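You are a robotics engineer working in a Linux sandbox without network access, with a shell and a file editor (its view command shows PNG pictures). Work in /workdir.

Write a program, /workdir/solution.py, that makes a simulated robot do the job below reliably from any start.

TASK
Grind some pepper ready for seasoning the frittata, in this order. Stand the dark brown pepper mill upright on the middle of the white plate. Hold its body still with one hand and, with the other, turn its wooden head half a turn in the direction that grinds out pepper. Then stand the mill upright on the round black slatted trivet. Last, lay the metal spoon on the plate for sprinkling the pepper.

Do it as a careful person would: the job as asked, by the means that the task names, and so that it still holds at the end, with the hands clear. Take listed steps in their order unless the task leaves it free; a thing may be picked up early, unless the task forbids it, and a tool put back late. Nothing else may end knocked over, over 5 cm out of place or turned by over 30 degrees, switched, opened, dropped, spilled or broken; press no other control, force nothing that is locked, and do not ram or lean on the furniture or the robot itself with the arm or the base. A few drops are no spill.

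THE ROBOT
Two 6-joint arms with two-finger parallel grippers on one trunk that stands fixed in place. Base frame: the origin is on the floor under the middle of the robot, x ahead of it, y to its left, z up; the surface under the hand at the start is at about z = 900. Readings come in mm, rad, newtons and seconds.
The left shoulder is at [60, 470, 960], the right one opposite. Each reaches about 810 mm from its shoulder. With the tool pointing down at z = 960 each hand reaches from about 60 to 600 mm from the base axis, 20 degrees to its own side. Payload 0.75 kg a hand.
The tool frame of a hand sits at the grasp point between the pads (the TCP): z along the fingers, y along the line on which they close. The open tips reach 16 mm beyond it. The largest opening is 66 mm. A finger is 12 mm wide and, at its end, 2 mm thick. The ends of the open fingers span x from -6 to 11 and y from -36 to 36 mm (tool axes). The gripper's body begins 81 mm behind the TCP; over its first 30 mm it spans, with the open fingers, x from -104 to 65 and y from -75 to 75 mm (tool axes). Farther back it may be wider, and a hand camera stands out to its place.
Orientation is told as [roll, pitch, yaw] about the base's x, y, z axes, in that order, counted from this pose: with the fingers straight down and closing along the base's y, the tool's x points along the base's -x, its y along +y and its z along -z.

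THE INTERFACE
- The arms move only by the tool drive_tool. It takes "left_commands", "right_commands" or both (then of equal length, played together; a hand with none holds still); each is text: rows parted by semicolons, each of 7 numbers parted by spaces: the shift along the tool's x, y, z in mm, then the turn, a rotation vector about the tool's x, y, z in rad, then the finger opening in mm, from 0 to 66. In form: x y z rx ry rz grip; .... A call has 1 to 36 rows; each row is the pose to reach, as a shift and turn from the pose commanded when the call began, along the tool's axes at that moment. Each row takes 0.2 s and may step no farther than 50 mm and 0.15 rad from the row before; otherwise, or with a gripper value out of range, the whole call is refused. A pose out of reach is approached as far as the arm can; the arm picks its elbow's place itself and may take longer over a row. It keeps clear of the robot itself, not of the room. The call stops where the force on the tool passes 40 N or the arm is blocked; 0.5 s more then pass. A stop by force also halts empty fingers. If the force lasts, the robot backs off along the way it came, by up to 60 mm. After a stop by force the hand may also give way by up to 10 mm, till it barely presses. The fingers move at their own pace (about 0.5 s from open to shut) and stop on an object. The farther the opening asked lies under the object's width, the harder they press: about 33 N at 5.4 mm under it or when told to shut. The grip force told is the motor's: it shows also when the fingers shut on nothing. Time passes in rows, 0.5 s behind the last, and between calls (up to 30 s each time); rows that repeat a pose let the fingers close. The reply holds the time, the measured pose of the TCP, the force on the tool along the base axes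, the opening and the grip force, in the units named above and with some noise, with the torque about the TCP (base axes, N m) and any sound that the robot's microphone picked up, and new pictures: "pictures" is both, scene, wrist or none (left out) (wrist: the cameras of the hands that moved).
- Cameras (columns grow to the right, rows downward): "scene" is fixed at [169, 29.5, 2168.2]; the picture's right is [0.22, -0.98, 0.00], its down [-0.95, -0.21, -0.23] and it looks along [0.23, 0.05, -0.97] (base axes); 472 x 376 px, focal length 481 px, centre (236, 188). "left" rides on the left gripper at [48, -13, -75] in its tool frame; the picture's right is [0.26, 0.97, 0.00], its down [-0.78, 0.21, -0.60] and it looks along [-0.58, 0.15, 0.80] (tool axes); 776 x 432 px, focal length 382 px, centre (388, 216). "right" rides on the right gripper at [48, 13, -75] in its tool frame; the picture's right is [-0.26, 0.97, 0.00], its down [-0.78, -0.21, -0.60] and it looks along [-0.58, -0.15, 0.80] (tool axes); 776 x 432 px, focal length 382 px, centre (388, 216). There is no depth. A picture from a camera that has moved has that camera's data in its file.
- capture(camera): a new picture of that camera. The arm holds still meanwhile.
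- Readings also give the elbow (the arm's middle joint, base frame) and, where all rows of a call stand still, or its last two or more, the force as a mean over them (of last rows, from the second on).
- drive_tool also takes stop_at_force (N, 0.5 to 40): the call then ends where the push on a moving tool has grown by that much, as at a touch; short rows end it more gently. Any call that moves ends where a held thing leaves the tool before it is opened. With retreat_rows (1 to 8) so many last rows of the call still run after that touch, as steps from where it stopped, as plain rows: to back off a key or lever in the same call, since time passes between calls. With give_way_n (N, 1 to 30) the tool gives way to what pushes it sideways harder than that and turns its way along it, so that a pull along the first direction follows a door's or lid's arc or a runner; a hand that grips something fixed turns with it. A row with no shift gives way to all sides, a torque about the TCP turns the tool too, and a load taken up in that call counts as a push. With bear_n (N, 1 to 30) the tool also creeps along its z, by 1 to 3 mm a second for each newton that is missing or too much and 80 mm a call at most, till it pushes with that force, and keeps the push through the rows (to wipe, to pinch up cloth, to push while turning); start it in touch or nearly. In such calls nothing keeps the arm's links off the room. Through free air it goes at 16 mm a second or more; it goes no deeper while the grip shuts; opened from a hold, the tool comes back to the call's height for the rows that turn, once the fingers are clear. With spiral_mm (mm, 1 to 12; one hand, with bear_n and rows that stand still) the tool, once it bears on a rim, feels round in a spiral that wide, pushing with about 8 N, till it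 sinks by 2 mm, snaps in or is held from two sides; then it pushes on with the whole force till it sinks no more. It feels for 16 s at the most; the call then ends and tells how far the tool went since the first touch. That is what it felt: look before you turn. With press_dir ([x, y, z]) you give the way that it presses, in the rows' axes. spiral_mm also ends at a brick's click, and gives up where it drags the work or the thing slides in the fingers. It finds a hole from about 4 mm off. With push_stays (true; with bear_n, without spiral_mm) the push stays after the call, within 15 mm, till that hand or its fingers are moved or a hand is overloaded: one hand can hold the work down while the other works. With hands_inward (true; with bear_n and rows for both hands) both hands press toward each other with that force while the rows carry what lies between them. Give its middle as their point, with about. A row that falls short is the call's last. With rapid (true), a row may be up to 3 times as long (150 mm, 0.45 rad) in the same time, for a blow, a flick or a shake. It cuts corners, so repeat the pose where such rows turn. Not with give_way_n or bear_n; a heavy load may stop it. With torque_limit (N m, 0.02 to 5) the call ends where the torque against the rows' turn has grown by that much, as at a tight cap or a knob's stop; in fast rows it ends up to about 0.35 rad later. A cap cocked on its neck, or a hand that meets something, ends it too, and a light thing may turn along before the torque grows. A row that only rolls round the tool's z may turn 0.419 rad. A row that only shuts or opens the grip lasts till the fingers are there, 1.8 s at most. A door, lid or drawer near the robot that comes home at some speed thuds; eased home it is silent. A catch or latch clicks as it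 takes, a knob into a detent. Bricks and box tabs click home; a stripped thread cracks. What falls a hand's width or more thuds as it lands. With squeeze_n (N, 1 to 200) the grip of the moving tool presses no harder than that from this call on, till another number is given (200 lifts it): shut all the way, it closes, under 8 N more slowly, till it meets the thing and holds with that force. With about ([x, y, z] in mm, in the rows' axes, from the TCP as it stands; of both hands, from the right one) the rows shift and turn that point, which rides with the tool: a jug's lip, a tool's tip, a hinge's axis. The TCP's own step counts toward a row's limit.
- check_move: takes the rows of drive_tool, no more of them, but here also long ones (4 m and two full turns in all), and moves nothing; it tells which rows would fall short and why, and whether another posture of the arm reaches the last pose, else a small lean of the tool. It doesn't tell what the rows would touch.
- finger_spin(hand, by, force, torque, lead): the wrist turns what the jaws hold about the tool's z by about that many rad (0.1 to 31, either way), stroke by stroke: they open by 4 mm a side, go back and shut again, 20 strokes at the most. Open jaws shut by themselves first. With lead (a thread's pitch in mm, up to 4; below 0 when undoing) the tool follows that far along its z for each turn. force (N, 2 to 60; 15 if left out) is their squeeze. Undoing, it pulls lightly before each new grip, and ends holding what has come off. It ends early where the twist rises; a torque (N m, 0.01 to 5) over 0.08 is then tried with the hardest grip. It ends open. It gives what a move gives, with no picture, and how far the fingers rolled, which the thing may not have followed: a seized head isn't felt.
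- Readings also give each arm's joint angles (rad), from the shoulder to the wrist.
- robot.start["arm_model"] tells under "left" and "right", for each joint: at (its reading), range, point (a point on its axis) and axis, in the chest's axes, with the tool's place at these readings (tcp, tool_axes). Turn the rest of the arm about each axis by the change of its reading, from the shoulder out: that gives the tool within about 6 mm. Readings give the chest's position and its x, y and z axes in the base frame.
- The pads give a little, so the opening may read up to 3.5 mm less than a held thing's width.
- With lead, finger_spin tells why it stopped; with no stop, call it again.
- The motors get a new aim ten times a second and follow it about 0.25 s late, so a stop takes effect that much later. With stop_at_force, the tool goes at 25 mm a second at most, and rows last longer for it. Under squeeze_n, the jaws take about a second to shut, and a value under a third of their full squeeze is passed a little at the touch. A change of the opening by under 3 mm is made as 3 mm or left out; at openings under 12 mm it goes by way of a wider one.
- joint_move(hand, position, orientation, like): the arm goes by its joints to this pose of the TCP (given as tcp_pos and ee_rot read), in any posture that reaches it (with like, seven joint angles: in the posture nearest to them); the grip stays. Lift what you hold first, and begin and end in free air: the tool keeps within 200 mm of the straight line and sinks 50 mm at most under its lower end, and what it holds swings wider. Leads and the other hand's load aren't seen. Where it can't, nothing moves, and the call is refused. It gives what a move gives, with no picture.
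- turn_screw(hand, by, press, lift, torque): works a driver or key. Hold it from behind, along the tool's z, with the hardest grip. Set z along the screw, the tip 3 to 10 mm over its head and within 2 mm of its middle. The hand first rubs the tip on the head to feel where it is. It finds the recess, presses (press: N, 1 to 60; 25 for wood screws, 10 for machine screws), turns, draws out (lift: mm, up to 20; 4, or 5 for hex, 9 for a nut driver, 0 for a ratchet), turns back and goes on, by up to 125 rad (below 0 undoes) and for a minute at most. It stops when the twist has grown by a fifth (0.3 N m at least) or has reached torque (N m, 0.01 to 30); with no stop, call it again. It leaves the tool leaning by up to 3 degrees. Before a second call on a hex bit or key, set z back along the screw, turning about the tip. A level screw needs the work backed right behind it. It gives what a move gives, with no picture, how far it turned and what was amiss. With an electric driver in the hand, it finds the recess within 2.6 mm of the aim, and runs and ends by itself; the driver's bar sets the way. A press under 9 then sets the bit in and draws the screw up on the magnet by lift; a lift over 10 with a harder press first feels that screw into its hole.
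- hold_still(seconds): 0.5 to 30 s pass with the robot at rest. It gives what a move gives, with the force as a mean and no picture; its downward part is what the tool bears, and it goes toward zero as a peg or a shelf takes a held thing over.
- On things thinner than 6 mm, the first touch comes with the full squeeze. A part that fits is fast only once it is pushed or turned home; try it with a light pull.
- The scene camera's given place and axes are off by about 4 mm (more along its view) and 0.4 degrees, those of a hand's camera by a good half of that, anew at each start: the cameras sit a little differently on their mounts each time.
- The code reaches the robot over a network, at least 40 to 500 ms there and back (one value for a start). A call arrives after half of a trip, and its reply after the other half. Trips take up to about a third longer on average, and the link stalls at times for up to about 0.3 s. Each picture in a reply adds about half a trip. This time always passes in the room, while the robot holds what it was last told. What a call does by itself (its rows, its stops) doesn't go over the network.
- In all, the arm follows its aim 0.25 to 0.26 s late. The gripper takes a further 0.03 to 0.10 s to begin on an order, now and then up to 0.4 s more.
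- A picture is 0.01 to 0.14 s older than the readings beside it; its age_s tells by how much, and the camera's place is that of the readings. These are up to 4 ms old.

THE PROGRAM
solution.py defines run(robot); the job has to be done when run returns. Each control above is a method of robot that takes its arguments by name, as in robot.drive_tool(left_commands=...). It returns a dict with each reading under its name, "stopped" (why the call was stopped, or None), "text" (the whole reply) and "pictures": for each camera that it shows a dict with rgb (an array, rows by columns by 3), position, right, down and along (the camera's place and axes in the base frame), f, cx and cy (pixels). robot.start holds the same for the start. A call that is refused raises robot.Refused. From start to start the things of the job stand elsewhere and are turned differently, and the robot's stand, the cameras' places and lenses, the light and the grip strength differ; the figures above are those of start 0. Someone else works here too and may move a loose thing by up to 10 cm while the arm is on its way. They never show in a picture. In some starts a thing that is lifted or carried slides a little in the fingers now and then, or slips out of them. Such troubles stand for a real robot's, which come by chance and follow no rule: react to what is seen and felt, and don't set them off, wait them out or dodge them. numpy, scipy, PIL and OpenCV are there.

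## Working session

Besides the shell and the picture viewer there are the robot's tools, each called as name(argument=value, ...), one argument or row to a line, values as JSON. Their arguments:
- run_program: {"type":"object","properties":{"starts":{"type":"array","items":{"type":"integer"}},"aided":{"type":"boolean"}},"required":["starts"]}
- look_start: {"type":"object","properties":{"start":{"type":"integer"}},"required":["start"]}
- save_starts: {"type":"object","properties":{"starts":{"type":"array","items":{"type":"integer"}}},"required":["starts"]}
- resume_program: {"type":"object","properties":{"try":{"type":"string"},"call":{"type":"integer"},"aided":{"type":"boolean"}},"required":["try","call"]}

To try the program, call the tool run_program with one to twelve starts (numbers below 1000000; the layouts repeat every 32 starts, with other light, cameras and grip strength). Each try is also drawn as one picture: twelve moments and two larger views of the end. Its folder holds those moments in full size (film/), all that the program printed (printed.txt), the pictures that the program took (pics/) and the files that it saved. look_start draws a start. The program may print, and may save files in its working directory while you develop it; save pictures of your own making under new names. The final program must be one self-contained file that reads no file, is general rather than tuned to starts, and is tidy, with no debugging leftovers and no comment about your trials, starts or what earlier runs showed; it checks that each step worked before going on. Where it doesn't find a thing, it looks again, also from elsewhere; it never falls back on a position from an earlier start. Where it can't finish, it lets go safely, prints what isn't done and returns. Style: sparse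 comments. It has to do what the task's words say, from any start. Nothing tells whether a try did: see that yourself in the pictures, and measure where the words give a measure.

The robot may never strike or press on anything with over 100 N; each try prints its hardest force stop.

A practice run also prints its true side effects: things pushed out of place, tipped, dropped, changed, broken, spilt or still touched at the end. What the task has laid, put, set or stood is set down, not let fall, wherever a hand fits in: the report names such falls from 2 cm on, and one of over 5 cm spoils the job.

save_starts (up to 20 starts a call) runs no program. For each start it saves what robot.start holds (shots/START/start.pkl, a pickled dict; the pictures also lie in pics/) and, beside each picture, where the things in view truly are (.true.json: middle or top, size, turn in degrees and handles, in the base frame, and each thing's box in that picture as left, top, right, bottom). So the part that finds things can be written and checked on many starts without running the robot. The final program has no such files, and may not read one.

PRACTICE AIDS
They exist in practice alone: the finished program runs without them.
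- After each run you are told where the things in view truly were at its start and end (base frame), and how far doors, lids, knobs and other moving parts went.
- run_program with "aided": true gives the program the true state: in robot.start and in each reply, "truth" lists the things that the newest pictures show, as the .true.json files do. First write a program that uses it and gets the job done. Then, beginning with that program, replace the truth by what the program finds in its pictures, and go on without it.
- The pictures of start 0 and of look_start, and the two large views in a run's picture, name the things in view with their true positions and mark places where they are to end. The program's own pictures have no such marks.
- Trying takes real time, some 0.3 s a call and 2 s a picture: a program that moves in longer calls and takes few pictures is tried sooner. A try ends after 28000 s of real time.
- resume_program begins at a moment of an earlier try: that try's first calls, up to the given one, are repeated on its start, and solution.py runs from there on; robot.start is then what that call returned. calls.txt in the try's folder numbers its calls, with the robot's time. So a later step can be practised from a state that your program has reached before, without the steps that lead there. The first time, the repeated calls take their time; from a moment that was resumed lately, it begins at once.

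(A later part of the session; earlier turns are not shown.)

```bash
cd /workdir && ls && cmp solution.py dev/clean_044.txt && wc solution.py
```

```text
dev
mk.sh
pics
runs
shots
solution.py
src
start0
view
 1135  6670 52660 solution.py
```

```bash
cd /workdir && sed -n 1,420p solution.py
```

```text
"""Grind pepper over the plate, park the mill on the trivet, lay the spoon on the plate.

Units are mm and rad in the robot's base frame.
"""
from collections import namedtuple

import cv2
import numpy as np
from scipy import ndimage
from scipy.spatial.transform import Rotation

rad = np.radians
UP = np.array([0.0, 0.0, 1.0])
TOOL_DOWN = np.diag([-1.0, 1.0, -1.0])
OPEN = 66.0
COUNTER = 900.0
PLATE_WELL, PLATE_RIM, TRIVET_TOP, BOARD_TOP = COUNTER + np.array([6, 24, 18, 38])
PLATE_RADIUS = 134.0
COUNTER_HUE = np.array([0.2, 0.17])  # log of red over green, and of green over blue
HALF_TURN = rad(186)
STRETCH = 0.935  # a straighter arm reads its own friction as a collision
WRIST_BEND, WRIST_ROLL, REACH = rad(121), rad(165), 760.0
WORKTOP = np.array([[240.0, -640.0], [720.0, 680.0]])


class Failed(Exception):
    """A step could not be done."""


def turn(vector):
    return cv2.Rodrigues(np.asarray(vector, float))[0]


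def rotvec(matrix):
    return Rotation.from_matrix(matrix).as_rotvec()


def unit(v):
    return v / np.linalg.norm(v, axis=-1, keepdims=True)


def heading(angle):
    return np.array([np.cos(angle), np.sin(angle), 0.0])


def wrap(angle):
    return (angle + np.pi) % (2 * np.pi) - np.pi


def aim(yaw, lean, roll=0.0):
    """Tool axes with the fingers leaning from straight down toward the heading yaw."""
    return turn([0, 0, yaw]) @ turn([0, -lean, 0]) @ TOOL_DOWN @ turn([0, 0, roll])


# ---------------------------------------------------------------- arms

class Arm:
    """One arm, moved along paths with its joints' friction allowed for."""

    def __init__(self, robot, name):
        self.robot, self.name, self.look = robot, name, Camera(robot, name).look
        model = robot.start["arm_model"][name]
        points = np.array(model["point"] + [model["tcp"]])[[1, 3, 5, 7]]
        self.shoulder = points[0] + robot.start["chest position"]
        self.upper, self.fore, self.hand = np.linalg.norm(np.diff(points, axis=0), axis=1)
        self.opening, self.stopped, self.laden = OPEN, None, False
        self.learnt = np.zeros((2, 4))
        self.home = self.shoulder + [235, 0, 230]
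        self.read(robot.start)
        self.resync()

    def read(self, reply):
        self.p = np.array(reply[self.name + "_tcp_pos"])
        self.R = Rotation.from_euler("xyz", reply[self.name + "_ee_rot"]).as_matrix() @ TOOL_DOWN
        self.width = reply[self.name + "_gripper_width"]
        self.force = np.array(reply.get(self.name + "_mean force", reply[self.name + "_wrist_force"]))
        self.angles = np.array(reply[self.name + "_joint angles"])

    def bearing(self, p):
        return np.arctan2(p[1] - self.shoulder[1], p[0] - self.shoulder[0])

    def distance(self, p):
        return np.linalg.norm((p - self.shoulder)[:2])

    def stretch(self, p, R):
        """How far the wrist is from the shoulder, as a share of the straight arm."""
        return np.linalg.norm(p - self.hand * R[:, 2] - self.shoulder) / (self.upper + self.fore)

    def joints(self, p, R):
        """Base, shoulder, elbow and wrist angles of a pose, and the tool's remaining turn."""
        wrist = p - self.hand * R[:, 2] - self.shoulder
        base, out = np.arctan2(wrist[1], wrist[0]), np.hypot(wrist[0], wrist[1])
        a, b = self.upper, self.fore
        elbow = np.arccos(np.clip((wrist @ wrist - a * a - b * b) / (2 * a * b), -1, np.cos(rad(8))))
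        shoulder = np.arctan2(out, wrist[2]) - np.arctan2(b * np.sin(elbow), a + b * np.cos(elbow))
        lean = np.arctan2(R[:, 2] @ heading(base), -R[2, 2])
        return np.array([base, shoulder, elbow, np.pi - lean - shoulder - elbow]), aim(base, lean).T @ R

    def strain(self, p, R):
        """What a pose takes of the arm's length, the wrist's bend and its roll; up to 1 is easy."""
        q, rest = self.joints(p, R)
        forearm = np.sin(q[1] + q[2]) * heading(q[0]) + np.cos(q[1] + q[2]) * UP
        return np.array([self.stretch(p, R) / STRETCH, np.arccos(forearm @ R[:, 2]) / WRIST_BEND,
                         abs(rotvec(rest)[2]) / WRIST_ROLL])

    def eased(self, p, R):
        """The pose with fingers that point down leaning out as far as the arm needs."""
        while R[2, 2] < -0.8 and self.strain(p, R)[:2].max() > 1.015:
            R = turn(rad(1) * np.cross(heading(self.bearing(p)), UP)) @ R
        return p, R

    def pose(self, q, rest):
        R = aim(q[0], np.pi - q[1:].sum()) @ rest
        p = self.shoulder + self.hand * R[:, 2]
        for length, angle in ((self.upper, q[1]), (self.fore, q[1] + q[2])):
            p = p + length * (np.sin(angle) * heading(q[0]) + np.cos(angle) * UP)
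        return p, R

    def lag(self, q):
        """Reading minus command of each joint while it falls (row 0) and rises (row 1)."""
        out = self.upper * np.sin(q[1]) + self.fore * np.sin(q[1] + q[2])
        usual = [[0.25, 0.1 + 0.0050 * out, 0.9, 0.5], [-0.25, -0.2 + 0.0008 * out, -0.3, -0.15]]
        return rad(usual) + self.learnt

    def at_ease(self):
        """The command under which the arm stays where it is without pushing."""
        q, rest = self.joints(self.p, self.R)
        return self.pose(q - self.lag(q).mean(0), rest)

    def in_plane(self, p, R):
        """Near a straight wrist, fingers a little off the arm's plane would roll the forearm over."""
        normal = heading(self.bearing(p) + np.pi / 2)
        off = np.arcsin(normal @ R[:, 2])
        if abs(off) < rad(3) and abs(self.joints(p, R)[0][3]) < rad(20):
            R = turn(off * unit(np.cross(normal, R[:, 2]))) @ R
        return p, R

    def resync(self):
        """Make the commanded pose a known one, and unroll the forearm where the hand has room for it."""
        like = self.angles.copy()
        p, R = self.in_plane(*self.at_ease())
        if abs(like[6]) > rad(172):
            R = R @ turn([0, 0, -0.3 * np.sign(like[6])])
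        self.command = p, R
        if abs(like[5]) < 0.1 or p[2] > COUNTER + 220:
            like[4:] = 0.0, like[5] * np.cos(like[4]), wrap(like[6] + like[4])
        angles = Rotation.from_matrix(R @ TOOL_DOWN).as_euler("xyz")
        try:
            self.read(self.robot.joint_move(hand=self.name, position=p.tolist(), orientation=angles.tolist(),
                                            like=like.tolist()))
        except self.robot.Refused:
            self.command = self.p, self.R

    def relax(self):
        self.drive([self.at_ease()] * 2)

    def drive(self, poses, **options):
        """Send commanded poses as they are."""
        rows = []
        for p, R in (self.in_plane(*pose) for pose in poses):
            p0, R0 = rows[-1] if rows else self.command
            swing = rotvec(R @ R0.T)
            n = int(max(np.linalg.norm(p - p0) / 48, np.linalg.norm(swing) / 0.14)) + 1
            rows += [(p0 + (p - p0) * t, turn(swing * t) @ R0) for t in np.arange(1, n + 1) / n]
        for i in range(0, len(rows), 36):
            part = rows[i:i + 36]
            p0, R0 = self.command
            text = "; ".join(" ".join(f"{v:.4f}" for v in (*R0.T @ (p - p0), *rotvec(R0.T @ R), self.opening))
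                             for p, R in part)
            reply = self.robot.drive_tool(**{self.name + "_commands": text}, **options)
            self.read(reply)
            self.command, self.stopped = part[-1], reply["stopped"]
            if self.stopped or any("out of reach" in key for key in reply):
                self.resync()
                return False
        return True

    def follow(self, poses, learn=True):
        """Take the tool through these poses; False if it was stopped."""
        at = self.joints(self.p, self.R)[0]
        lag = at - self.joints(*self.command)[0]
        run = np.zeros(4)
        commands = []
        for p, R in poses:
            q, rest = self.joints(p, R)
            moving = abs(q - at) > rad(0.06)
            step = np.where(moving, q - at, 0)
            run = np.where(step * run < 0, step, run + step)
            at = at + step
            limits = self.lag(q)
            lag = np.where(run == 0, lag, np.where(run > 0, limits[1], limits[0]))
            commands.append(self.pose(q - lag, rest))
        done = self.drive(commands + commands[-1:] * 2)
        if done and learn:
            miss = np.clip(self.joints(self.p, self.R)[0] - q, -rad(0.6), rad(0.6))
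            for j in np.flatnonzero(abs(run) > rad(0.5)):
                self.learnt[int(run[j] > 0), j] += 0.7 * miss[j]
            self.learnt = np.clip(self.learnt, -rad(1.2), rad(1.2))
        return done

    def line(self, p, R, step=25.0):
        """Poses along a straight line, the tool turning with the arm's own plane."""
        (q0, rest0), (q1, rest1) = self.joints(self.p, self.R), self.joints(p, R)
        lean0, lean1 = np.pi - q0[1:].sum(), np.pi - q1[1:].sum()
        yaw0, yaw1 = q0[0] - self.bearing(self.p), q1[0] - self.bearing(p)
        spin = rotvec(rest0.T @ rest1)
        swing = abs(lean1 - lean0) + np.linalg.norm(spin) + abs(q1[0] - q0[0])
        n = int(max(np.linalg.norm(p - self.p) / step, swing / 0.11)) + 1
        poses = []
        for t in np.arange(1, n + 1) / n:
            point = self.p + (p - self.p) * t
            yaw = self.bearing(point) + yaw0 + (yaw1 - yaw0) * t
            poses.append(self.eased(point, aim(yaw, lean0 + (lean1 - lean0) * t) @ rest0 @ turn(spin * t)))
        return poses

    def move(self, p, R, step=25.0):
        for _ in range(4):
            if self.follow(self.line(p, R, step)):
                return
            if self.stopped:
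                raise Failed(f"the {self.name} arm stopped: {self.stopped}")
        if np.linalg.norm(p - self.p) > 10:
            raise Failed(f"the {self.name} arm cannot reach that far")

    def lower(self, depth):
        """Sink in short steps until the tool no longer follows; False if it met nothing."""
        step = min(3.5, 6 * self.stretch(self.p, self.R))
        heights = [self.p[2]]
        self.follow([(self.p - step * UP, self.R)], learn=False)
        p, R = self.command
        for sunk in np.arange(step, depth, step):
            heights.append(self.p[2])
            behind = sunk - (heights[0] - heights[-1])
            if self.stopped:
                return True
            stalled = len(heights) > 2 and heights[-3] - heights[-1] < 0.7 * step and behind > 1.57 * step
            if stalled or (self.force[2] > 20 and heights[-2] - heights[-1] < 1):
                self.drive([(p + (step + behind - sunk) * UP, R)] * 2)
                return True
            self.drive([(p - sunk * UP, R)] * 3)
        return False

    def lean_for(self, poses_at, least, most):
        """The smallest lean at which all the poses are within easy reach."""
        leans = np.arange(least, most, rad(1))
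        return next((a for a in leans if max(self.stretch(*pose) for pose in poses_at(a)) < STRETCH), most)

    def steepest(self, p):
        """The largest lean at p that keeps the wrist well in front of the shoulder."""
        return np.arcsin(np.clip((self.distance(p) - 110) / self.hand, 0, 1))

    def withdraw(self):
        """Draw the fingers back from whatever stands between them."""
        for most in (0, 25):
            q, rest = self.joints(self.p, self.R)
            lean, out = np.pi - q[1:].sum(), heading(q[0])
            p = self.p - 35 * self.R[:, 2] + 12 * abs(np.sin(lean)) * UP - 12 * np.sin(lean) * out
            p = p - out * np.clip(700 * (self.stretch(p, self.R) - STRETCH), 0, most)
            self.move(p, aim(q[0], min(lean, self.steepest(p))) @ rest, step=12)

    def parked(self):
        return np.linalg.norm(self.p - self.home) < 60

    def park(self):
        """Rise over everything on the counter, then go home."""
        if not self.parked():
            q, rest = self.joints(self.p, self.R)
            over = np.r_[(0.65 * self.p + 0.35 * self.home)[:2], self.home[2] - 30]
            self.move(over, aim(self.bearing(over), min(np.pi - q[1:].sum(), self.steepest(over))) @ rest, step=30)
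            self.swing(0)

    def swing(self, angle):
        """Go to the home pose, turned outward about the shoulder by this angle."""
        yaw = angle * np.sign(self.shoulder[1])
        self.move(self.shoulder + turn([0, 0, yaw]) @ (self.home - self.shoulder), aim(yaw, 0), step=40)

    def grip(self, squeeze=200):
        self.opening = 0.0
        self.drive([self.command] * 6, squeeze_n=squeeze)

    def release(self, opening=OPEN):
        self.opening, self.laden = opening, False
        self.drive([self.command] * 4)


# ---------------------------------------------------------------- pictures

def camera_axes(picture):
    return np.array([picture["right"], picture["down"], picture["along"]])


def project(picture, points):
    c = (points - picture["position"]) @ camera_axes(picture).T
    return c[..., :2] / np.maximum(c[..., 2:], 1.0) * picture["f"] + [picture["cx"] - 0.5, picture["cy"] - 0.5]


def sample(image, pixels):
    flat = pixels.reshape(-1, pixels.shape[-2], 2).astype(np.float32)
    out = cv2.remap(image, flat[..., 0], flat[..., 1], cv2.INTER_LINEAR, borderMode=cv2.BORDER_REPLICATE)
    return out.reshape(pixels.shape[:-1] + image.shape[2:])


def in_view(picture, pixels, margin=2):
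    rows, columns = picture["rgb"].shape[:2]
    return ((pixels > margin) & (pixels < [columns - 1 - margin, rows - 1 - margin])).all(-1)


def log_colour(picture, blur):
    colour = np.log(cv2.GaussianBlur(picture["rgb"].astype(np.float32), (0, 0), blur) + 12)
    return colour - np.float32(picture.get("cast", 0))


def peak(a, b, c):
    """Offset of a parabola's top from the middle one of three samples."""
    return np.clip((a - c) / np.minimum(2 * (a - 2 * b + c), -1e-9), -1, 1)


def ramp(value, low, high):
    return np.clip((value - low) / (high - low), 0, 1)


def resample(rows, steps, spacing):
    """Rows at an even spacing along a curve, given the lengths of the steps between them."""
    length = np.r_[0, np.cumsum(steps)]
    return np.array([np.interp(np.arange(0, length[-1], spacing), length, column) for column in rows.T]).T


def edges_along(colour, pixels, direction, width):
    """Offsets along lines through the pixels, and how much of a sharp edge crosses there."""
    offsets = np.arange(-int(2 * width) - 4, int(2 * width) + 5) / 2
    lines = pixels[:, None] + offsets[:, None] * direction[:, None]
    beside = (direction[:, ::-1] * [1, -1])[:, None]
    profile = sum(sample(colour, lines + k * beside) for k in (-1.5, 0, 1.5)) / 3
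    slope = profile[:, 2:] - profile[:, :-2]
    light = slope.mean(-1, keepdims=True)
    change = np.linalg.norm(2.5 * slope - 1.5 * light, axis=-1)
    top = (change[:, 1:-1] >= change[:, :-2]) & (change[:, 1:-1] > change[:, 2:])
    return offsets[2:-2], top * ramp(change[:, 1:-1], 0.03, 0.2)


def agree(jacobian, offsets, strength, prior, strayed, random):
    """The change of pose that puts most lines on an edge, and the share of lines that agree."""
    count, rows = len(strength), np.arange(len(strength))
    blur = 0.7 + 0.05 * offsets[-1]
    support = ndimage.gaussian_filter1d(strength, 2 * blur, axis=1, mode="constant") * 5 * blur
    support = np.pad(np.minimum(support, 1), ((0, 0), (1, 1)))
    odds = np.cumsum(strength ** 2 + 1e-6, axis=1)
    chosen = random.integers(count, size=(1000, 7))
    drawn = (odds[chosen] < random.random((1000, 7, 1)) * odds[chosen, -1:]).sum(-1)
    a, b = jacobian[chosen].transpose(0, 2, 1), offsets[drawn][..., None]
    trials = np.linalg.solve(a @ jacobian[chosen] + np.diag(prior), a @ b - (prior * strayed)[:, None])[..., 0]
    trials = np.r_[trials, np.zeros((1, len(prior)))]
    index = np.clip(np.round(2 * (trials @ jacobian.T - offsets[0])).astype(int) + 1, 0, len(offsets) + 1)
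    x = trials[(support[rows, index].mean(1) - 0.01 * (trials + strayed) ** 2 @ prior).argmax()]
    for _ in range(8):
        pull = strength * np.exp(-0.5 * ((offsets - (jacobian @ x)[:, None]) / (1.3 * blur)) ** 2)
        weight, miss = pull.max(1), offsets[pull.argmax(1)]
        x = np.linalg.solve(jacobian.T @ (jacobian * weight[:, None]) + np.diag(5 * prior),
                            jacobian.T @ (weight * miss) - 5 * prior * strayed)
    return x, weight.mean()


def fit_outline(picture, outline, likeness, guess, middle, slack, sway):
    """Shift and turn an outline onto the picture's edges; gives its middle, its turn and a score."""
    colour = log_colour(picture, 0.7)
    zoom = picture["f"] / np.linalg.norm(guess - picture["position"])
    prior = 1 / np.r_[slack * np.ones(3) + 0.01, sway * np.ones(3) + 1e-4] ** 2
    random = np.random.default_rng(0)
    R = np.eye(3)
    for width in np.array([1, 0.6, 0.3, 0.1, 0.1]) * min(3 * np.max(slack), 18) * zoom + 3:
        points, normals = outline(middle, R)
        pixels = project(picture, points)
        shown = in_view(picture, pixels, 3)
        if shown.sum() < 20:
            return middle, R, 0.0
        points, normals, pixels = points[shown], normals[shown], pixels[shown]
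        direction = unit(normals @ camera_axes(picture)[:2].T)
        gain = ((project(picture, points + normals) - pixels) * direction).sum(1)
        offsets, strength = edges_along(colour, pixels, direction, width)
        strength *= 1 - 0.6 * sample(likeness, pixels[:, None] + (offsets[:, None] + 3) * direction[:, None])
        jacobian = np.c_[normals, np.cross(points - middle, normals)] * gain[:, None]
        x, score = agree(jacobian, offsets, strength, prior, np.r_[middle - guess, rotvec(R)], random)
        middle, R = middle + x[:3], turn(x[3:]) @ R
    return middle, R, score


# ---------------------------------------------------------------- flat things

# For a spoon that reaches under the plate, cover leads from its middle to the plate's.
Seen = namedtuple("Seen", "place yaw score pitch cover", defaults=(0.0, 0.0, np.inf))


class TopView:
    """A picture redrawn as seen from straight above, on a level plane."""

    def __init__(self, picture, height, near=None, radius=0.0, step=2.5):
        low, high = WORKTOP if near is None else (near[:2] - radius, near[:2] + radius)
        x, y = np.meshgrid(*(np.arange(a - 150, b + 150, step) for a, b in zip(low, high)), indexing="ij")
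        self.step = step
        self.points = np.stack([x, y, np.full_like(x, height)], -1)
        self.allowed = (x >= low[0]) & (x <= high[0]) & (y >= low[1]) & (y <= high[1])
        pixels = project(picture, self.points)
        self.shown = in_view(picture, pixels, 0)
        self.colour = sample(log_colour(picture, 0.4), pixels)

    def blur(self, image, mm):
        return cv2.GaussianBlur(image, (0, 0), mm / self.step)

    def match(self, feature, template, reach, yaws):
        """Best place and yaw of a template that is given as a function of (along, across)."""
        n = int(reach / self.step)
        x, y = np.mgrid[-n:n + 1, -n:n + 1] * self.step
        feature = (feature * self.shown).astype(np.float32)
        best = Seen(None, 0.0, -np.inf)
        for yaw in yaws:
            kernel = template(x * np.cos(yaw) + y * np.sin(yaw), y * np.cos(yaw) - x * np.sin(yaw))
            score = cv2.filter2D(feature, -1, kernel.astype(np.float32), borderType=cv2.BORDER_CONSTANT)
            at = np.unravel_index(np.where(self.allowed, score, -9).argmax(), score.shape)
            if score[at] > best.score:
                i, j = at
```

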